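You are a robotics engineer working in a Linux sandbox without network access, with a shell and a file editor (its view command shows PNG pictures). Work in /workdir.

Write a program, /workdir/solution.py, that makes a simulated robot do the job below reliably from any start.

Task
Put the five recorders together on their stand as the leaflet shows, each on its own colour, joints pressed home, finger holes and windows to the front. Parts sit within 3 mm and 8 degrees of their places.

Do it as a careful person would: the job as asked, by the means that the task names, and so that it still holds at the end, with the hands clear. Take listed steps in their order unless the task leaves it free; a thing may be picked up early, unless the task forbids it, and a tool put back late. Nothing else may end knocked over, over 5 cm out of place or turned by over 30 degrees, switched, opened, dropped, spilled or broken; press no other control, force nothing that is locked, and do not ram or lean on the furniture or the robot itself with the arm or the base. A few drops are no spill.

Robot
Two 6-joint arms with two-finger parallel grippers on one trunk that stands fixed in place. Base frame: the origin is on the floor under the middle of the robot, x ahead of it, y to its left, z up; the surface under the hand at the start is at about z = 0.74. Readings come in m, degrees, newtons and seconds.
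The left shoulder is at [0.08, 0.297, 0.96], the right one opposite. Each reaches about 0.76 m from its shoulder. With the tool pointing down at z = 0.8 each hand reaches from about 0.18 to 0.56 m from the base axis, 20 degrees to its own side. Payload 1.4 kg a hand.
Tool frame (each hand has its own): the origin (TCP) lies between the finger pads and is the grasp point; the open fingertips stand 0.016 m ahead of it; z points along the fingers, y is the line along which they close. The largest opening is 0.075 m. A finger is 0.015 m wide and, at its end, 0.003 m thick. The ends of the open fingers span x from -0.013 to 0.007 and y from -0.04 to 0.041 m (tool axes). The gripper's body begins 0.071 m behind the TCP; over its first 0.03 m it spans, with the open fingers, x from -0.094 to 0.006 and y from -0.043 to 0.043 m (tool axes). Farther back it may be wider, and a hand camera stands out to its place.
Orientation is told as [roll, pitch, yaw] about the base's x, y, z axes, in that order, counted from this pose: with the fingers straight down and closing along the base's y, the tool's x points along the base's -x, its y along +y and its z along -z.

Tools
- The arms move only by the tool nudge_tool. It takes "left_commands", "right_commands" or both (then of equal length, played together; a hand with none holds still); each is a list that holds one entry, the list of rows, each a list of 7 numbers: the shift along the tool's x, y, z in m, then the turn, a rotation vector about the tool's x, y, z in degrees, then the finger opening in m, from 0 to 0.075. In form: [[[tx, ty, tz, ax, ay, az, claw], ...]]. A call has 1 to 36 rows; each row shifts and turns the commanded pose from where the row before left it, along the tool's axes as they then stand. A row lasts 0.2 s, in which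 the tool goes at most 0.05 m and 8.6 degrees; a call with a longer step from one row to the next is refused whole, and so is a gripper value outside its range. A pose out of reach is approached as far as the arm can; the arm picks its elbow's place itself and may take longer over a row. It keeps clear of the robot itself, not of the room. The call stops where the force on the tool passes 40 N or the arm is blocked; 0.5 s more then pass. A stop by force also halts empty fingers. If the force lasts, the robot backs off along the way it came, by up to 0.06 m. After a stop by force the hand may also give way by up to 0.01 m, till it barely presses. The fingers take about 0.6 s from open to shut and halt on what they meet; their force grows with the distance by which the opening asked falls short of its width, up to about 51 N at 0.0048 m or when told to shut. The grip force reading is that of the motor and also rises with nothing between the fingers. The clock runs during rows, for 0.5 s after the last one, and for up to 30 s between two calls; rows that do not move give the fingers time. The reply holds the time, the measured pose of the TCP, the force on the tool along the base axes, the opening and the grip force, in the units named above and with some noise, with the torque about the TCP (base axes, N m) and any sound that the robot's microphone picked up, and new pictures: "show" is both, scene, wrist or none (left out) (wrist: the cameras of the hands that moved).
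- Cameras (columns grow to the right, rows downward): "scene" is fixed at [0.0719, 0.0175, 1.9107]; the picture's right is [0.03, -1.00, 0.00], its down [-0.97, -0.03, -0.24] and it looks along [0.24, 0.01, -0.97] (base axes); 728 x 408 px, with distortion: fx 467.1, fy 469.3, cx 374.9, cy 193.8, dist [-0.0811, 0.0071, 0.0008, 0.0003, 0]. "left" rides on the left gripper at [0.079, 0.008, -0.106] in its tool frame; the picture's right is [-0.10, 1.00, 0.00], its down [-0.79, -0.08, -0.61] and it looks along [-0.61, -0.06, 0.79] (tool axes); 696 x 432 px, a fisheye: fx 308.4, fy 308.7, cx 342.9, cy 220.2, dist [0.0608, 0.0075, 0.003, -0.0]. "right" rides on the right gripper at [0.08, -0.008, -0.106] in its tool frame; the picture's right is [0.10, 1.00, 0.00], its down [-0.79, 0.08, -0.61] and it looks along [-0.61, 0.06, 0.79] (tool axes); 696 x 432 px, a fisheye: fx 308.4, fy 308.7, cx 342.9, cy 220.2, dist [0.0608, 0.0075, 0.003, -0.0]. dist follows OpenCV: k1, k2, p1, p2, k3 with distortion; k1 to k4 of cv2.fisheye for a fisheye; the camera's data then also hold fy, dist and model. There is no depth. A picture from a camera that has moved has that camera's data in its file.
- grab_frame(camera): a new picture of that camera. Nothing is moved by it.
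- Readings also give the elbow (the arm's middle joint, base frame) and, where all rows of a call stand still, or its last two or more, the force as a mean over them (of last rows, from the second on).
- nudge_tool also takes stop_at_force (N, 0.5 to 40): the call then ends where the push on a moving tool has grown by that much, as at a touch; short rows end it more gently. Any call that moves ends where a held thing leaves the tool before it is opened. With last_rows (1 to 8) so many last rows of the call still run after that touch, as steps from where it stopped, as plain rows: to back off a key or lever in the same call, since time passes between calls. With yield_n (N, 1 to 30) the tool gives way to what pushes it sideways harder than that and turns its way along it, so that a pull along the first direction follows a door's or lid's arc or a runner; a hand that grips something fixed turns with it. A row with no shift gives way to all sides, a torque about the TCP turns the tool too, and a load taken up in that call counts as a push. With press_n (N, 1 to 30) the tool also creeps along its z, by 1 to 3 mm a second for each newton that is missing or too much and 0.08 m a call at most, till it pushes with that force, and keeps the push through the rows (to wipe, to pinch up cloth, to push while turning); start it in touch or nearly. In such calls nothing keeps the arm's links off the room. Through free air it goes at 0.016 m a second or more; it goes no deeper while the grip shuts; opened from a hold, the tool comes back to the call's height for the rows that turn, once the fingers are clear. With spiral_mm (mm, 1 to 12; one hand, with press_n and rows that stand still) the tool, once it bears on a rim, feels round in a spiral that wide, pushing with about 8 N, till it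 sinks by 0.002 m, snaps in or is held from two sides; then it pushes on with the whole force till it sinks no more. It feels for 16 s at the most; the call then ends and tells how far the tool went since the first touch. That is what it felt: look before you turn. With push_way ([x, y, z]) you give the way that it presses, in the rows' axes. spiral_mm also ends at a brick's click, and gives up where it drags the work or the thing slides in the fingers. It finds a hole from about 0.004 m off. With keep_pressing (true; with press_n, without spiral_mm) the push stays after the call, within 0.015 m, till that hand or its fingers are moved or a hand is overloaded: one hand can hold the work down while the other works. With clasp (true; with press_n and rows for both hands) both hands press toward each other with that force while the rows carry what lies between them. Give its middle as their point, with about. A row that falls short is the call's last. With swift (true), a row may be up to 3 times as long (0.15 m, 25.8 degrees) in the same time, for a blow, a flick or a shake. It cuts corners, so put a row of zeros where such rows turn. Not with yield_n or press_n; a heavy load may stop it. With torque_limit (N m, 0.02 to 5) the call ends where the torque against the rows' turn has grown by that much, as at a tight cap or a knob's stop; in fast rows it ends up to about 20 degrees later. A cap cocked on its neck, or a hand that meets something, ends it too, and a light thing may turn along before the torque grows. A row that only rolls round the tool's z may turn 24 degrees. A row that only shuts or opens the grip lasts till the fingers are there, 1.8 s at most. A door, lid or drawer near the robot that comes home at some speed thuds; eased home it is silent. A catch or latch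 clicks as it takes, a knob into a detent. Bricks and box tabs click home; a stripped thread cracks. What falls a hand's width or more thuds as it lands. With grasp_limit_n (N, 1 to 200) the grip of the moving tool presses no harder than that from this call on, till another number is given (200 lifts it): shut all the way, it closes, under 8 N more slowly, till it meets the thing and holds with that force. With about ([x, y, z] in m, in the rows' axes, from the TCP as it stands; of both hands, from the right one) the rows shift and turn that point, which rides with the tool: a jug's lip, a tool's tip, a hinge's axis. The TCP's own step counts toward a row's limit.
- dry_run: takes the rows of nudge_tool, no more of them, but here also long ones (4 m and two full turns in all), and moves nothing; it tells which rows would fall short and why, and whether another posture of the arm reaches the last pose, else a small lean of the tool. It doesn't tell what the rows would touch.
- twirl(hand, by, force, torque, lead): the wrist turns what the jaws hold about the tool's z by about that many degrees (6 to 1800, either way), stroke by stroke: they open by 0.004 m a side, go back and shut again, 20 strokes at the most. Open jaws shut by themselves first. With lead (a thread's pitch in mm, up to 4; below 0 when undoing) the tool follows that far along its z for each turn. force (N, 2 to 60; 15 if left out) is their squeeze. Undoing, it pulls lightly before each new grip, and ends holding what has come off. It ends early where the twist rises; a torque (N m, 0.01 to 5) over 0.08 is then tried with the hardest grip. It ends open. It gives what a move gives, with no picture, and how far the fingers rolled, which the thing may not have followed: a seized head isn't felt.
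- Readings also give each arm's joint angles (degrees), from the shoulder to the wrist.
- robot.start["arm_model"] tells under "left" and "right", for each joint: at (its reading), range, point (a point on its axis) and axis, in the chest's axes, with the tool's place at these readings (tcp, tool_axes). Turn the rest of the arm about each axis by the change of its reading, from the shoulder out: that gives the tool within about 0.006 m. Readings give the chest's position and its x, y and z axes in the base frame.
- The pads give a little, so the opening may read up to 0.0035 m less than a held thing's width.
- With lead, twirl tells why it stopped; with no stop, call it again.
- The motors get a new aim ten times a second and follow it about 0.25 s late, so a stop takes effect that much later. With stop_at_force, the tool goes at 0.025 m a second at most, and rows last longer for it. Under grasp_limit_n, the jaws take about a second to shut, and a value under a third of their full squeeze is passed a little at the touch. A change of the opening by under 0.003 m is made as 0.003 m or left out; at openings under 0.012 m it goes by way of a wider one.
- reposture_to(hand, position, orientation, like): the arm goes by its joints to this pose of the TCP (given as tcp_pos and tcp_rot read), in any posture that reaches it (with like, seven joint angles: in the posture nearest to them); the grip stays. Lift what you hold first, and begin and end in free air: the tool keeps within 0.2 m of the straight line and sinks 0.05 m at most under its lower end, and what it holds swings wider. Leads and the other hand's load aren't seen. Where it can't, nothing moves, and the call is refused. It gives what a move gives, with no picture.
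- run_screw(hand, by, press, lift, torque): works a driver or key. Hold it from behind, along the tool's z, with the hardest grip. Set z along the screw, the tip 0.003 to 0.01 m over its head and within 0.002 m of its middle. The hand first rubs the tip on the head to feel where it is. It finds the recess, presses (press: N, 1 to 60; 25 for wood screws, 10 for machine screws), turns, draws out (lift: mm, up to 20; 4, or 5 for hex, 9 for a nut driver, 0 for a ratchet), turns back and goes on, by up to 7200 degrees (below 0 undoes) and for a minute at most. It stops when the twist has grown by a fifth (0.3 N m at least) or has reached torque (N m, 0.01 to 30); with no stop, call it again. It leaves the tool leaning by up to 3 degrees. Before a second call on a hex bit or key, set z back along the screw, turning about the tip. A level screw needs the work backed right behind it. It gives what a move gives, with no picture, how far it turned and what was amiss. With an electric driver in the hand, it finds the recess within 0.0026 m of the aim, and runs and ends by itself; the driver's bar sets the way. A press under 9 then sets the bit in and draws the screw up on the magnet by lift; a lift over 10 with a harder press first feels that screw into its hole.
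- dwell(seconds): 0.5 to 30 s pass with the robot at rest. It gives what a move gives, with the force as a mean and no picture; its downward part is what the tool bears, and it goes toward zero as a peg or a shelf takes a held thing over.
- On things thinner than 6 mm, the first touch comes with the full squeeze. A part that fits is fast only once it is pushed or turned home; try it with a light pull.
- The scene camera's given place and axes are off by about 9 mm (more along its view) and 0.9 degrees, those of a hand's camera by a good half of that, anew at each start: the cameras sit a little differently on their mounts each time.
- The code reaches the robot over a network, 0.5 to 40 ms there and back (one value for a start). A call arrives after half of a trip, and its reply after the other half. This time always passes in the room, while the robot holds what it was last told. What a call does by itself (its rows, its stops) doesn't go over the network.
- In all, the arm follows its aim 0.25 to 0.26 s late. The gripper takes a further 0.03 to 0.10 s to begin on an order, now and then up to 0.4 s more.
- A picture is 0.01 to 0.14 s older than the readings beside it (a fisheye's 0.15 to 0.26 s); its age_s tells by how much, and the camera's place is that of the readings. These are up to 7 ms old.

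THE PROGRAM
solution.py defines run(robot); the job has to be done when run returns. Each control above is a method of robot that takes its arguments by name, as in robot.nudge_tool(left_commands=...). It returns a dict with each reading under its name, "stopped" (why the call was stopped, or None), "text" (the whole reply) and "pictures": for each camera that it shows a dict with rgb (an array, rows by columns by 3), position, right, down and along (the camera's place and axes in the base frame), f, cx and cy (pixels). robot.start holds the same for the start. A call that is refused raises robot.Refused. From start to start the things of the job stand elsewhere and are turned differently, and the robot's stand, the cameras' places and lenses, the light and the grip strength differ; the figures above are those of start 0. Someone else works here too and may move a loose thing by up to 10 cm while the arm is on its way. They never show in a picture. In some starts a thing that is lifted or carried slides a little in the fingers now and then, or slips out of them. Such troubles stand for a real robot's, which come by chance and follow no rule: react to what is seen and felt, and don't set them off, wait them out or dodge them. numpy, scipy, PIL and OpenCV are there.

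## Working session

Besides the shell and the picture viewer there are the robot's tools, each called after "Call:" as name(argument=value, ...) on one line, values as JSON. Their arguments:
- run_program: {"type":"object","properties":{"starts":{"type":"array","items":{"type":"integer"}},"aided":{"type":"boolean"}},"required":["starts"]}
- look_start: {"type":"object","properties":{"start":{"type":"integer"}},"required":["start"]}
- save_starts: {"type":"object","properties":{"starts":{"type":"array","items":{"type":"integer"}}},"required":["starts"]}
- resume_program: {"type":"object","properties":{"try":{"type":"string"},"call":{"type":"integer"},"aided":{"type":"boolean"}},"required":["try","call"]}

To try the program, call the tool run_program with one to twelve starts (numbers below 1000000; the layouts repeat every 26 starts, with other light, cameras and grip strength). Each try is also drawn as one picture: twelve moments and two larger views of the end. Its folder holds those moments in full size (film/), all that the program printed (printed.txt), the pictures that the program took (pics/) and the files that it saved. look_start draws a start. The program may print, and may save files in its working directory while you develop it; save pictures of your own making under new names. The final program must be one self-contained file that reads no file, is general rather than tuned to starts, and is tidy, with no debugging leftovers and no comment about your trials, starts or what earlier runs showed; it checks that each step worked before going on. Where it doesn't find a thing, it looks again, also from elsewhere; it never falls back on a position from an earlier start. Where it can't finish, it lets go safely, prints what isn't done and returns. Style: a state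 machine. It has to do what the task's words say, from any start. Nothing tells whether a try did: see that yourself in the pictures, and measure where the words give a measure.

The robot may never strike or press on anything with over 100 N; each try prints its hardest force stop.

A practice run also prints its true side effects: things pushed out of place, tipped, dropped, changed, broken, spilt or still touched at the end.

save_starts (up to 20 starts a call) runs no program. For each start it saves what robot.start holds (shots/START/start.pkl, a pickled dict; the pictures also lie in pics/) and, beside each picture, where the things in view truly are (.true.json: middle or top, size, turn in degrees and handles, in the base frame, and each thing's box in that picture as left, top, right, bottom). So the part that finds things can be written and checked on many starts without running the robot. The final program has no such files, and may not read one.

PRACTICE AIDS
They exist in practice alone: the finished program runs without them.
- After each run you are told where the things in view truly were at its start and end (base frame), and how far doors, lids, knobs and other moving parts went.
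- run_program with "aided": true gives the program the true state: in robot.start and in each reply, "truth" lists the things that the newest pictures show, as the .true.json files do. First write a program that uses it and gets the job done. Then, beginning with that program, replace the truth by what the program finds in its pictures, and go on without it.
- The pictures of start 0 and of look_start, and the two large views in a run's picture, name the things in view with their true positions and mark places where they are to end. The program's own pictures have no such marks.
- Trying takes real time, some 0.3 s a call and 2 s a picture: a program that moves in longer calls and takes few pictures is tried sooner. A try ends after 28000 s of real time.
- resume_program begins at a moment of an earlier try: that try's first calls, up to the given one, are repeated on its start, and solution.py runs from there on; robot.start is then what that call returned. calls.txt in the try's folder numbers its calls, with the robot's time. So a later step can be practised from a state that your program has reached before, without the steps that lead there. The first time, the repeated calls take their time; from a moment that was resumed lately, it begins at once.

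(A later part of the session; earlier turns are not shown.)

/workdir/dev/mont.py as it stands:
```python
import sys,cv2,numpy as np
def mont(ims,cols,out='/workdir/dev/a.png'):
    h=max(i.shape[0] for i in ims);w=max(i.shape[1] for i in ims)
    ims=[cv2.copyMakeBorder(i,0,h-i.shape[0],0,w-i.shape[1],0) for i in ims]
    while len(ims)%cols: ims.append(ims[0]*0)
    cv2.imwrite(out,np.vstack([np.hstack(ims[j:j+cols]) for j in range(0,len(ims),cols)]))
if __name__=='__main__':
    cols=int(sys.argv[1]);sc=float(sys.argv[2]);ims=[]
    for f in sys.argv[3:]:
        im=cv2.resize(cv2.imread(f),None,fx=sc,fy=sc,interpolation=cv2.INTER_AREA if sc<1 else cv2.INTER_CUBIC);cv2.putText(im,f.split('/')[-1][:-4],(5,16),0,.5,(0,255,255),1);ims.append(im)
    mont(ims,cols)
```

```bash
cd /workdir && cat src/55_room.py src/60_plan.py; cat dev/harness.py dev/mk.sh dev/lg.sh
```

```text
# ---------------------------------------------------------------- free space

AMPLE = 0.035                                                     # gaps beyond this are not measured
BERTH = 0.022                                                     # gap kept on the way


class Room:
    """The free space round one arm, with what it holds and with the other arm if that is given."""

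    def __init__(self, scene, arm, rival=None, without=(), to_come=()):
        self.arm, self.scene = arm, scene
        self.solids = [*scene.fixtures.values(), *to_come] + [
            part.solid for part in scene.known if part.holder is not arm and part not in without]
        self.load, self.radii = np.zeros((0, 3)), ARM_RADII
        for part in scene.known:
            if part.holder is arm and part not in without:
                heights = np.linspace(0.008, part.shape.length - 0.008, 9)
                self.load = carry(part.place, np.outer(heights, Z))
                self.radii = np.r_[ARM_RADII, part.shape.radius_at(heights) + 0.002]
        self.rival = [] if rival is None else list(zip(rival.balls(rival.angles, rival.width), ARM_RADII))
        self.column = Solid(frame(arm.shoulder - 0.04 * Z), 0.08 * Z, 0.05)

    def balls(self, angles, opening):
        return np.concatenate([self.arm.balls(angles, opening), carry(self.arm.pose(angles), self.load)], -2)

    def gaps(self, balls):
        """The free gap round each ball, for each of several postures."""
        gaps = np.full(balls.shape[:2], AMPLE)
        radii, low, high = np.broadcast_to(self.radii, gaps.shape), balls.min((0, 1)), balls.max((0, 1))
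        reach = AMPLE + self.radii.max()
        for solid in self.solids:
            if solid.near(np.clip(solid.pose[:3, 3], low, high), reach):
                near = solid.near(balls, reach)
                gaps[near] = np.minimum(gaps[near], solid.distance(balls[near]) - radii[near])
        for middle, radius in self.rival:
            if np.linalg.norm(np.clip(middle, low, high) - middle) < reach + radius:
                gaps = np.minimum(gaps, np.linalg.norm(balls - middle, axis=-1) - radii - radius)
        outer = np.r_[np.flatnonzero(ARM_GROUPS < 2)[::7], np.flatnonzero(ARM_GROUPS == 4), len(ARM_RADII):gaps.shape[1]]
        to_arm = np.linalg.norm(balls[:, outer, None] - balls[:, None, np.flatnonzero(ARM_GROUPS == 7)], axis=-1)
        to_self = np.minimum(to_arm.min(-1) - ARM_RADII[-1], self.column.distance(balls[:, outer]))
        gaps[:, outer] = np.minimum(gaps[:, outer], to_self - self.radii[outer])
        return gaps

    def cost(self, angles, opening, least, plenty):
        """What speaks against each of these postures, given the least and an ample gap for each ball."""
        cost = self.arm.strain(angles)
        able = np.isfinite(cost)
        if able.any():
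            balls = self.balls(angles[able], np.broadcast_to(opening, able.shape)[able, None, None])
            cost[able] += shortfall(self.gaps(balls), least, plenty).max(-1)
        return cost

    def route(self, goal, opening):
        """Joint angles by way of which the arm gets to a posture, or None."""
        ends = np.array([self.arm.angles, goal])
        end_balls = self.balls(ends, opening)
        end_gaps = self.gaps(end_balls)

        def travel(a, b):
            return (np.abs(a - b) * [0.55, 0.55, 0.45, 0.25, 0.2, 0.1]).sum(-1)

        def free(a, b, berth):
            way = np.linspace(a, b, int(travel(a, b) / 0.02) + 3)
            balls = self.balls(way, opening)
            eased = end_gaps[:, None] - 0.002 + 10 * berth * np.linalg.norm(balls - end_balls[:, None], axis=-1)
            return (self.gaps(balls) >= np.minimum(eased.min(0), berth)).all() and outreach(way).min() > 0.04

        def detours(end, berth):
            lifts = DICE.normal([0, 0, 1], [0.3, 0.3, 0], (40, 3)) * DICE.uniform(0.02, 0.25, (40, 1))
            backs = DICE.normal([0, 0, -0.02, 0, 0, 0], [0, 0, 0.03, 0.15, 0.15, 0.15], (40, 6))
            vias = np.vstack([self.arm.solve(frame(lifts) @ self.arm.pose(end) @ twist(backs)),
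                              end + DICE.normal([0, -0.35, 0, 0, 0, 0], [0.2, 0.25, 0.3, 0.3, 0.2, 0.2], (40, 6))])
            vias = DICE.permutation(vias[np.isfinite(self.cost(vias, opening, berth, AMPLE))])[:24]
            return [end] + [via for via in vias if free(end, via, berth)]

        for berth in (BERTH, BERTH, 0.7 * BERTH, 0.45 * BERTH):
            if free(*ends, berth):
                return [goal]
            pairs = itertools.product(detours(ends[0], berth), detours(goal, berth))
            for a, b in sorted(pairs, key=lambda p: travel(ends[0], p[0]) + travel(*p) + travel(p[1], goal))[::3]:
                if free(a, b, berth):
                    return [via for via in (a, b) if travel(via, ends).min() > 0] + [goal]
        return None

    def vantages(self, points, distance, appeal, others):
        """Postures from which the camera sees these points, best first; appeal rates the ways from them to the eye."""
        arm, middle, count = self.arm, points.mean(0), 9000
        ways = (turn(2, DICE.uniform(-np.pi, np.pi, count)) @ turn(1, -DICE.uniform(0, 1.2, count) ** 2))[..., 0]
        ranges = distance * np.exp(DICE.uniform(-0.1, 0.7, count))
        across = unit(np.cross(ways, DICE.normal([0, 0, -0.8], 1, (count, 3))))
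        aside = twist(DICE.uniform([0, 0, 0, -0.45, -0.5, 0], [0, 0, 0, -0.15, 0.5, 0], (count, 6)))
        cameras = frame(middle + ways * ranges[:, None], np.stack([across, np.cross(across, ways), -ways], -1)) @ aside
        angles = arm.solve(cameras @ inverse(arm.mount))
        cost = 2 * np.log(ranges / distance) - appeal(ways) + 0.05 * np.abs(angles - arm.angles).sum(1)
        best = np.argsort(cost + arm.strain(angles))[:400]
        angles, cameras = angles[best], cameras[best]
        cost = cost[best] + self.cost(angles, AJAR, BERTH, AMPLE)
        column, row = np.moveaxis(fisheye(carry(inverse(cameras), points), arm.lens) - arm.lens[2:4], -1, 0)
        seen = (np.abs(row) < 200) & (np.hypot(row, column) < 300) & (row < 1.1 * np.abs(column) - 75)
        rays = cameras[:, None, :3, 3] - points
        blocks = self.rival + [(part.point(share), part.solid.radius) for part in others for share in np.arange(0.1, 1, 0.2)]
        for spot, radius in blocks:
            share = np.clip(((spot - points) * rays).sum(-1) / (rays ** 2).sum(-1), 0, 1)
            seen &= np.linalg.norm(points + share[..., None] * rays - spot, axis=-1) > radius + 0.004
        for solid in self.scene.fixtures.values():
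            seen &= (solid.distance(points + np.geomspace(0.06, 0.9, 8)[:, None, None, None] * rays) > 0).all(0)
        cost += 5 * (1 - seen.mean(1))
        return [(cost[i], arm, angles[i]) for i in np.argsort(cost)[:4] if np.isfinite(cost[i])]


# ------------------------------------------------------------------ planning

TURNS = np.arange(36) * 10 * DEG
LEANS = np.r_[-140:-70:10, -70:-45:5, -45:30:15, 30:80:5, 80:141:10] * DEG
GRIP_SHARES = {"foot": (0.85,), "body": (0.52, 0.66, 0.8), "head": (0.27, 0.38, 0.55, 0.72)}
STANDOFF = 0.055                                                  # from where the hand looks before it takes hold
HEADROOM = 0.02                                                   # over the height at which a part comes free
PRESS = 30.0                                                      # N that a posture must be able to give
AWKWARD = 1.15                                                    # cost from which a lying part is hard to take
LEAST_GAP = np.select([ARM_RADII < 0.0035, ARM_GROUPS < 2, ARM_GROUPS < 5], [0.0, 0.002, 0.003], 0.008)


@dataclass(eq=False)
class Station:
    """Where a part can be set down."""
    pose: np.ndarray
    cost: float = 0.0                 # of using it as a stop on the way
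    depth: float = 0.0                # how far the part sinks onto a peg or into a joint
    mate: Part = None


@dataclass(eq=False)
class Move:
    """One spell in one hand."""
    part: Part
    arm: Arm
    grasp: np.ndarray                 # the tool's pose in the part's axes
    opening: float
    source: Station
    target: Station
    last: bool                        # whether it leaves the part in its place, facing front
    cost: float                       # of this and all later moves of the part


def grasps_of(part, shares, leans, skews, shorts):
    """Tool poses in a part's axes: so far up it, leaning along it, askew to it and short of its axis."""
    share, lean, skew, short = np.array(list(itertools.product(shares, leans, skews, shorts))).T
    tools = frame(np.outer(share * part.shape.length, Z), turn(0, skew) @ hand_axes(0.0, lean)) @ frame(np.outer(-short, Z))
    bulk = HAND[HAND_SIDE == 0]
    return tools[(part.solid.distance(carry(part.pose @ tools, bulk[:, :3])) - bulk[:, 3]).min(1) > 0.004]


class Planner:
    """Finds the cheapest chain of grasps that brings a part to its place."""

    def __init__(self, scene, arms, part, shunned=(), to_come=()):
        self.scene, self.arms, self.part, self.shunned = scene, arms, part, shunned
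        self.rooms = [Room(scene, arm, without=[part]) for arm in arms]
        self.later_rooms = [Room(scene, arm, without=[part], to_come=to_come) for arm in arms]
        mate = scene.mate(part)
        self.goal = Station(scene.due_pose(part), 0.6 * (part.kind != "foot"), mate.shape.length - mate.shape.nest, mate)
        on_board = part.upright and scene.fixtures["board"].distance(part.point(0)) < 0.003
        self.source = Station(part.pose, depth=self.goal.depth if scene.seated(part) else BOARD_PEG * on_board)
        short = 0.0 if part.upright else max(0.0185 - part.point(0.6)[2] + part.bottom, 0.0)
        self.use(grasps_of(part, GRIP_SHARES[part.kind], LEANS, [0.0], [short]))

    def use(self, tools):
        """Takes these grasps, each in all turns round the part, as those to choose from."""
        self.grasps = frame(rotation=turn(2, TURNS)) @ tools[:, None]
        self.heights, self.leans = tools[:, 2, 3], np.arctan2(-tools[:, 2, 0], -tools[:, 2, 2])
        self.skews, self.shorts = np.abs(tools[:, 2, 1]), np.linalg.norm(tools[:, :2, 3], axis=1)
        self.openings = 2 * self.part.shape.radius + np.minimum(0.024 - 2 * self.shorts, 0.018) + 0.035 * self.skews

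    def costs(self, station, rooms):
        """What speaks against each grasp, for each arm, with the part at a station."""
        tools, costs = station.pose @ self.grasps, []
        for room in rooms:
            cost = np.where((tools[..., 2, 2] < 0.2) & (np.abs(tools[..., 2, 1]) < 0.7), 0.0, np.inf)
            for poses, least in [(tools, LEAST_GAP), (tools @ frame(-STANDOFF / 2 * Z), LEAST_GAP),
                                 (tools @ frame(-STANDOFF * Z), LEAST_GAP + 0.004),
                                 (frame((station.depth + HEADROOM) * Z) @ tools, LEAST_GAP + 0.002)]:
                able = np.nonzero(np.isfinite(cost))
                more = room.cost(room.arm.solve(poses[able]), self.openings[able[0]], least, least + 0.014)
                cost[able] = np.maximum(cost[able], more)
            able = np.nonzero(np.isfinite(cost))
            if station.mate and not self.part.joined and len(able[0]):
                cost[able] += self.joining_cost(room.arm, station, tools[able], self.leans[able[0]])
            for arm, tool in self.shunned:
                unlike = (((tools - tool) * [1, 1, 1, 12]) ** 2).sum((-1, -2))
                cost += 0.7 * np.exp(-unlike / 0.3) * (arm is room.arm)
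            costs.append(cost)
        return np.array(costs) + self.wobble(station)[:, None]

    def wobble(self, station):
        """A cost for grasps that hold the part unsteadily or show little of it to the camera."""
        cost = 1.5 * self.skews + 100 * np.maximum(self.shorts - 0.005, 0)
        if station.pose[2, 2] < 0.9:
            return 0.5 * cost + 0.3 * np.abs(self.heights / self.part.shape.length - 0.45)
        cost += 0.4 * (self.leans < 0) + 0.3 * (self.leans < 20 * DEG) + np.where(self.skews > 0.2, 9, 0)
        if self.part.kind == "head":
            to_ring = 0.7 * self.part.shape.length - self.heights
            on_ring = to_ring * (np.sin(self.leans) - 0.9 * np.cos(self.leans)) < 0.019
            cost += (on_ring & (self.leans > 0) | (to_ring < 0.01)) * (0.8 if station.mate else 0.1)
        return cost

    def joining_cost(self, arm, station, tools, leans):
        """A cost for postures in which the part's lower end is hard to see, to steer or to press."""
        angles = arm.solve(tools)
        rates = arm.rates(angles, np.broadcast_to(station.pose[:3, 3], (len(angles), 3)))
        cost = shortfall(np.linalg.svd(rates[..., [1, 3, 4]])[1][:, -1], 0.025, 0.1)
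        beyond = carry(inverse(tools @ arm.mount), station.pose[:3, 3] - 0.02 * Z)
        cost += 0.6 * (np.abs(fisheye(beyond, arm.lens)[:, 1] - 100) > 92)
        if self.part.kind != "foot":
            cost += shortfall(joint_margin(arm.aim_to_push(angles, -PRESS * Z)), 2 * DEG, 8 * DEG)
            cost += 0.5 * np.sin(leans) ** 4
        return cost

    def table_stations(self):
        """Free places on the table on which the part can stand, and those on which it can lie."""
        part, spots = self.part, self.scene.table_spots
        solids = [solid for solid in self.rooms[0].solids if solid is not self.scene.fixtures["table"]]
        clear = np.min([solid.distance(spots + z * Z) for solid in solids for z in (0.012, 0.06)], axis=0)
        handy = np.min([np.abs(np.linalg.norm((spots - arm.shoulder)[:, :2], axis=1) - 0.38) for arm in self.arms], 0)
        merit = np.minimum(clear, 0.11) - 0.2 * handy - 0.06 * np.linalg.norm(spots - part.point(0.5), axis=1)
        merit[clear < 0.04] = -np.inf
        standing, lying = [], []
        while np.isfinite(merit.max()) and len(standing) < 9:
            best = merit.argmax()
            cost = 1.5 * (part.kind == "body") + shortfall(clear[best], 0.03, 0.07)
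            standing.append(Station(frame(spots[best]), cost + 0.1))
            if abs(part.pose[2, 2]) < 0.4 and clear[best] > part.shape.length / 2 + 0.015 and len(lying) < 24:
                level = turn(0, np.pi / 2) @ turn(2, np.arctan2(part.pose[2, 0], part.pose[2, 1]))
                middles = frame(spots[best] + part.shape.radius * Z, turn(2, AROUND[::6]) @ level)
                lying += [Station(pose, 0.3) for pose in middles @ frame(-part.shape.length / 2 * Z)]
            merit[np.linalg.norm(spots - spots[best], axis=1) < 0.09] = -np.inf
        return standing, lying

    def add_makeshift_grasps(self):
        """Adds the best of the shallow and skewed grasps that will do to bring a lying part nearer."""
        usual, leans = self.grasps[:, 0], np.r_[35:66:5, 115:146:5] * DEG
        self.use(grasps_of(self.part, (0.13, 0.3, 0.5, 0.72, 0.8), np.r_[leans, -leans],
                           np.arange(-45, 46, 15) * DEG, (0.002, 0.006, 0.01)))
        ranks = np.argsort(self.costs(self.source, self.rooms).min((0, 2)))
        self.use(np.concatenate([usual, self.grasps[ranks[:12], 0]]))

    def taking(self):
        """What speaks against each grasp as the first one."""
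        if self.part.holder:
            self.use(np.concatenate([self.grasps[:, 0], inverse(self.part.place)[None]]))
            cost = np.full((len(self.arms),) + self.grasps.shape[:2], np.inf)
            cost[self.arms.index(self.part.holder), -1, 0] = 0
            return cost
        if not self.part.upright and self.costs(self.source, self.rooms).min() > AWKWARD:
            self.add_makeshift_grasps()
        return self.costs(self.source, self.rooms)

    def plan(self, to_table=False):
        """The first move of the cheapest chain, or None."""
        taking = self.taking()
        costs = {self.goal: self.costs(self.goal, self.later_rooms)}
        if self.part.upright and not self.part.holder and not self.scene.seated(self.part):
            costs[self.source] = self.costs(self.source, self.later_rooms)
        move = self.search(taking, costs, to_table)
        if np.isfinite(taking.min()) and not self.part.joined:
            for stations, enough in zip(self.table_stations(), (2.2, 6.0)):
                if move.cost > enough:
                    costs.update({station: self.costs(station, self.later_rooms) for station in stations})
                    move = self.search(taking, costs, to_table)
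        return move if np.isfinite(move.cost) else None

    def search(self, taking, costs, to_table):
        """Works back from the goal to what it costs to finish from each grasp; picks the first move by that."""
        stops = [(replace(station, pose=station.pose @ frame(rotation=turn(2, angle))), np.roll(cost, -step, -1))
                 for station, cost in costs.items() if np.isfinite(cost.min())
                 for step, angle in enumerate(TURNS if station.pose[2, 2] > 0.9 else [0.0])]
        finish, options = costs[self.goal], []
        for _ in range(3):
            options = [(stop, cost + stop.cost + 1 + (cost + finish).min()) for stop, cost in stops]
            finish = np.min([finish] + [cost for _, cost in options], axis=0)
        options = [(stop, taking + cost + (np.inf if to_table and stop.mate else 0))
                   for stop, cost in options + [(self.goal, costs[self.goal])]]
        target, cost = min(options, key=lambda option: option[1].min())
        side, row, step = np.unravel_index(cost.argmin(), cost.shape)
        return Move(self.part, self.arms[side], self.grasps[row, step], self.openings[row], self.source, target,
                    target is self.goal, cost.min())


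# ================= development harness =================
import pickle, io, os, time, hashlib, weakref, traceback, sys
np.set_printoptions(suppress=True, linewidth=250, precision=1)
RESUME = None; STOP = lambda job, state: False; PREP = lambda job, state: state
_ids = {}
class _P(pickle.Pickler):
    def persistent_id(s, o):
        if isinstance(o, type) and globals().get(o.__name__) is o and o.__module__ == __name__: return ('c', o.__name__)
        if isinstance(o, Spy): return ('r', 0)
        if isinstance(o, np.ndarray) and o.size > 200000:
            if id(o) not in _ids or _ids[id(o)][0]() is not o:
                h = hashlib.md5(o.tobytes()).hexdigest(); _ids[id(o)] = (weakref.ref(o), h)
                (np.savez if o.ndim == 3 else np.savez_compressed)(f'/workdir/store/{h}.npz', o)
            return ('a', _ids[id(o)][1])
class _U(pickle.Unpickler):
    def persistent_load(s, p):
        return globals()[p[1]] if p[0] == 'c' else None if p[0] == 'r' else np.load(f'/workdir/store/{p[1]}.npz')['arr_0']
def dumps(o):
    b = io.BytesIO(); _P(b).dump(o); return b.getvalue()
def loads(b): return _U(io.BytesIO(b)).load()
def records(run, name='states'):
    f = open(f'/workdir/runs/{run}/{name}.pkl', 'rb')
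    while True:
        try: yield pickle.load(f)
        except Exception: return
def load_state(run, call):
    n, name, b = [r for r in records(run) if r[0] == call or call == r[1] or call is None][0 if call is not None else -1]
    return n, name, loads(b)
def log(*a):
    if SPY: print(SPY[0].n, *a, file=SPY[0].file, flush=True)
    elif LOUD: print(*a)
SPY = []; LOUD = []
class Spy:
    def __init__(s, robot):
        s.robot, s.n, s.start, s.Refused, s.truth = robot, 0, robot.start, robot.Refused, {}
        s.file = open('log.txt', 'w'); SPY.append(s); s.wait = 0
    def __getattr__(s, name):
        def call(**kw):
            t = time.time()
            try: rep = getattr(s.robot, name)(**kw)
            except s.robot.Refused as e: log('REFUSED', name, str(e)[:200]); raise
            s.n += 1; s.wait += time.time() - t; s.rep = rep
            for t in rep.pop('truth', None) or []: s.truth[t['name'].replace(' recorder', '')] = dict(t, n=s.n)
            odd = [(k[:90], v) for k, v in rep.items() if v is not None and not k.startswith(('left_', 'right_', 'chest', 'text', 'pict', 'clock')) and 'allow' not in k]
            if odd: log('  reply', odd)
            pickle.dump((s.n, name, {k: v for k, v in rep.items() if k not in ('pictures', 'text')}, s.truth, [k for k in kw if 'comm' in k]), open('calls.pkl', 'ab'))
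            return rep
        return call
def told(part):
    t = SPY[0].truth.get(str(part))
    return '' if not t or t['n'] < SPY[0].n else f"[{part.kind} {np.multiply(t['centre'], 1e3).round().astype(int)} y{(t['yaw'] + 90 + 180) % 360 - 180:.0f} t{t['tilt']:.0f}]"
_step, _look = Job.step, Rig.look
def look(s, *arms):
    views = _look(s, *arms)
    pickle.dump((SPY[0].n, SPY[0].state, dumps((SPY[0].job, views)), SPY[0].truth), open('looks.pkl', 'ab')); return views
def step(job, state):
    spy = SPY[0]; spy.state = state.__name__
    pickle.dump((spy.n, state.__name__, dumps(job)), open('states.pkl', 'ab'))
    part = getattr(job, 'part', None)
    log(state.__name__.upper(), part, *([told(part), told(job.scene.mate(part))] if part else []))
    if STOP(job, state.__name__) or os.path.exists('/workdir/STOP'): return None
    return _step(job, state)
def run(robot):
    cv2.setNumThreads(1); Job.step, Rig.look = step, look
    spy = Spy(robot); t = time.time()
    if RESUME:
        spy.n, name, job = load_state(*RESUME); job.rig.robot = spy; state = PREP(job, getattr(job, name))
    else: job = Job(spy); state = job.calibrate
    spy.job = job
    import builtins; globals()['print'] = lambda *a, **k: (builtins.print(*a, **k), k or log('PRINT', *a))
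    try: job.run(state)
    except Exception: log(traceback.format_exc()); print(traceback.format_exc()[-700:])
    print('calls', spy.n, 'real', int(time.time() - t), 'wait', int(spy.wait), 'cpu', int(time.process_time()))
def mm(v): return (np.asarray(v) * 1e3).round(1)
def tell(m):
    p = m.part; g = m.grasp; lean = np.degrees(np.arctan2(-g[2, 0], -g[2, 2])); sk = np.degrees(np.arcsin(g[2, 1])); ro = np.degrees(np.arcsin((p.pose @ g)[2, 1]))
    return m.arm.side[0].upper() + f'{lean:.0f}/{g[2,3]/p.shape.length:.2f}' + (f'(sk{sk:.0f},ro{ro:.0f},sh{np.hypot(*g[:2,3])*1e3:.0f})' if abs(sk) > 5 or abs(ro) > 8 else '') + ('!' if m.last else 's' if m.target.mate else 't' if m.target.pose[2, 2] > .9 else 'l') + f' c{m.cost:.1f}'
def hook(owner, name, after):
    f = getattr(owner, name) if owner else globals()[name]
    def g(*a, **k):
        t = time.process_time(); r = f(*a, **k); after(r, time.process_time() - t, *a); return r
    setattr(owner, name, g) if owner else globals().update({name: g})
hook(Planner, 'plan', lambda r, t, *a: log('  plan', r and tell(r), f'{t:.1f}s'))
hook(Room, 'route', lambda r, t, *a: (not r or t > 1) and log('  route', r and len(r), f'{t:.1f}s'))
hook(Rig, 'jaws', lambda r, t, s, arm, w: w or log('  width', mm(arm.width)))
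hook(Rig, 'trim', lambda r, t, s, arm, tip, goal: log('  trim', mm(arm.landing(tip, goal[2])[0] - goal)[:2], 'h', mm(carry(arm.tool, tip)[2] - goal[2])))
hook(Rig, 'push', lambda r, t, s, arm, tool, F, *a: log('  push', F, 'drift', mm((arm.tool - tool)[:3, 3]), SPY and told(SPY[0].job.part)))
_fit, _face = fit, face
def fit(slacks, views, others=(), reach=0.004):
    who = sys._getframe(1).f_code.co_name; old = [p.pose for p in slacks]; r = _fit(slacks, views, others, reach)
    if who in ('sight', 'gauge') or who == 'gone' and r[0] < .35:
        log('  ' + who, *[f'{p if who == "gone" else p.kind} {s:.2f} d{mm(p.point(0) - o[:3, 3])} r{distance(p.pose, o)[1] / DEG:.1f}' for p, s, o in zip(slacks, r, old)])
    return r
def face(part, views, others):
    old = part.pose; r = _face(part, views, others)
    if part.kind != 'seat' and sys._getframe(1).f_code.co_name != 'survey': log('  face', part.kind, 'seen' if r else 'kept' if part.faced else 'guess', f'{yaw(inverse(old) @ part.pose) / DEG:+.0f} ->{wrap(yaw(part.pose) - np.pi) / DEG:.1f}', SPY and told(part))
    return r
View.__getattr__ = lambda s, k: s.__dict__.setdefault(k, np.percentile(cv2.blur(s.rgb, (5, 5))[::4, ::4], 3, axis=(0, 1))) if k == 'black' else object.__getattribute__(s, k)
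# usage: mk.sh 'extra python line(s)'
cd /workdir; cat src/[0-9]*.py dev/harness.py > solution.py; printf '%s\n' "$@" >> solution.py; python -m py_compile solution.py
# usage: lg.sh run from to   -> compact log
awk -v a=$2 -v b=$3 '($1+0>=a && $1+0<=b)' /workdir/runs/$1/log.txt | grep -v -E 'SELECT|FORESEE| PLAN' | sed -E 's/ +/ /g; s/\[ /[/g; s/ \]/]/g' | tac | awk '{k=$1 $2} !(k==p && ($2=="gauge"||$2=="sight")) {print} {p=k}' | tac | sed -E '/face/s/\[[a-z]+ \[[^]]*\]/[/; s/\[(foot|body|head) /[/g' | cut -c1-140
```

```bash
cd /workdir && cat dev/lib.py dev/vis.py dev/ed.py dev/data.py; ls dev runs | head -150; df -h . | tail -1
```

```text
import glob,pickle,sys,time,os
for f in sorted(glob.glob('/workdir/src/[0-9]*.py')): exec(compile(open(f).read(),f,'exec'))
from mont import mont
from lay import truth
np.set_printoptions(suppress=True,linewidth=220,precision=2)
def start(i): return pickle.load(open(f'/workdir/shots/{i}/start.pkl','rb'))
TOURS={int(d.split('start')[-1]):d for d in sorted(glob.glob('/workdir/runs/01[45]_start*'))}
def tour(i):
    V,st=pickle.load(open(TOURS[i]+'/tour.pkl','rb'));arms=[Arm(k,st) for k in('left','right')];views=[]
    for rgb,side,states in V:
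        v=View.__new__(View);v.rgb=rgb;v.arm=arms[side=='right'];v.states=dict(zip(arms,states));v.place();views.append(v)
    return arms,views
def caltour(i):
    arms,views=tour(i);d=pickle.load(open(TOURS[i]+'/cal.pkl','rb'))
    for a,x in zip(arms,d[0]): a.__dict__.update(x)
    for v,p in zip(views,d[1]): v.place(p)
    return arms,views,d[2]
exec(compile(open('/workdir/dev/harness.py').read(),'harness','exec'))
def sub(f,a,b):
    s=open(f).read();assert s.count(a)==1,(f,a,s.count(a));open(f,'w').write(s.replace(a,b))
from lib import *
import dataclasses
SHAPES={(k,s):Shape(k,s) for k in KINDS for s in(False,True)}
def mkpart(n,pose=None):
    c,k=n.split()[0],n.split()[-1];return Part(c,k,SHAPES[k,c in SMALL],pose)
def true_part(t):
    p=mkpart(t['name']);a=t['yaw']*DEG
    R=turn(2,a-np.pi/2) if t['tilt']<20 else turn(2,a)@np.column_stack([np.cross(Z,-X),Z,-X])
    p.place=frame(t['centre'],R)@frame(-p.shape.length/2*Z);return p
def overlay(v,parts,size=220,others=(),span=None,draw=True):
    p=parts[0];pose=p.pose_in(v);c=carry(pose,p.shape.length/2*Z);span=span or p.shape.length*1.15+.02
    w=unit(c-v.eye);side=unit(np.cross(w,pose[:3,2]));up=np.cross(side,w);g=(np.arange(size)-(size-1)/2)*span/size;n=size*6//10;h=g[(size-n)//2:][:n]
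    im=cv2.remap(v.rgb,v.pixels(c+h[None,:,None]*side-g[:,None,None]*up).astype(np.float32),None,cv2.INTER_CUBIC);im=(255*(im/255.)**.75).astype(np.uint8)[...,::-1].copy()
    for p in parts if draw else ():
        pose=p.pose_in(v);P,N,K=p.shape.outline(carry(inverse(pose),v.eye));P=carry(pose,P)
        if not len(P): continue
        ok=in_sight(v,P,[o for o in others if o is not p]);m=p.shape.marks
        if len(m):
            r=p.shape.radius_at(m[:,0]);M=carry(pose,np.c_[r*np.cos(m[:,1]),r*np.sin(m[:,1]),m[:,0]])
            if pose[:3,0]@w<0: P=np.vstack([P,M]);K=np.r_[K,[4]*len(M)];ok=np.r_[ok,[True]*len(M)]
        d=P-v.eye;d=d/(d@w)[:,None]*np.linalg.norm(c-v.eye)
        for q,k,o in zip(d,K,ok): cv2.circle(im,(int(((q@side-h[0])*size/span)*16),int(((-q@up-g[0])*size/span)*16)),8,[(0,255,255),(255,0,255),(255,255,0),(255,255,0),(0,255,0)][k] if o else (0,0,255),-1,cv2.LINE_AA,4)
    return im
def near_views(p,views,n=8):
    c=p.point(.5);ok=[v for v in views if v.sees(np.array([p.point(.2),p.point(.8)])).all()];return sorted(ok,key=lambda v:np.linalg.norm(v.eye-c))[:n]
import glob
def sub(f,a,b):
    f=glob.glob(f'/workdir/src/{f}*')[0] if f[0].isdigit() else f
    s=open(f).read();assert s.count(a)==1,(f,a,s.count(a));open(f,'w').write(s.replace(a,b))
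from vis import *
def looks(run,lo=0,hi=1e9,states=None):
    for n,state,b,T in records(run,'looks'):
        if lo<=n<=hi and state!='calibrate' and (not states or state in states): yield (n,state,*loads(b),T)
def unwrap(p,v,lo,hi,px=.00025,half=90):
    a=np.arange(-half,half,px/.011/DEG)*DEG;h=np.arange(hi,lo,-px);pose=p.pose_in(v)
    P=np.stack([np.outer(p.shape.radius_at(h),np.cos(a)),np.outer(p.shape.radius_at(h),np.sin(a)),h[:,None]+0*a],-1)
    return cv2.remap(v.rgb,v.pixels(P@pose[:3,:3].T+pose[:3,3]).astype(np.float32),None,cv2.INTER_CUBIC)[...,::-1]
def dataset(runs):
    for run in runs:
        for n,state,b in records(run,'set'):
            sc,items=loads(b)
            for p in sc.parts.values(): p.shape=SHAPES[p.kind,p.colour in SMALL]
            for w,v,s in items: w.shape=SHAPES[w.kind,w.colour in SMALL];yield f'{run}:{n}',sc,w,v,s
dev:
a.png
a.txt
arm_exp.py
b.png
b.txt
base0.py
base1.py
base2.py
cal0.py
cal1.py
cal2.py
cal3.py
cal4.py
cal_exp.py
data.py
dense24.pkl
ed.py
exp10.py
exp11.py
exp3.py
exp4.py
exp5.py
exp6.py
exp7.py
exp8.py
exp9.py
harness.py
id1.py
id2.py
id3.py
jobs
kin0.py
kin1.py
lay.png
lay.py
lg.sh
lib.py
mk.sh
mkcal0.py
mkcal1.py
mkjobs.py
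mkset.py
mont.py
old.py
p1.py
p10.py
p11.py
p12.py
p2.py
p3.py
p4.py
p5.py
p6.py
p7.py
p8.py
p9.py
plot.py
poses.py
q1.py
q2.py
q3.py
q4.py
q5.py
res.pkl
sfm.py
sheet.py
sheet0.png
sheet1.png
sheet2.png
simscene.py
t5.py
t6.py
t_cal.py
t_cal2.py
t_cal3.py
t_cal4.py
t_face.py
t_face2.py
t_find.py
t_find2.py
t_plan.py
t_prof.py
tri.py
tri2.py
v6.py
view1.py
view2.py
view3.py
view4.py
view5.py
vis.py

runs:
002_start1
004_start0
005_start0
006_start0
006_start2
007_start0
008_start0
009_start0
010_start0
011_start0
012_start0
013_start0
014_start1
015_start0
015_start11
015_start13
015_start18
015_start20
015_start21
015_start22
015_start24
015_start4
015_start6
015_start9
016_start24
017_start0
018_start0
019_start10
019_start12
019_start2
019_start3
019_start5
019_start7
019_start8
020_start2
/dev/vda        252G  3.5G   78G   5% /
```

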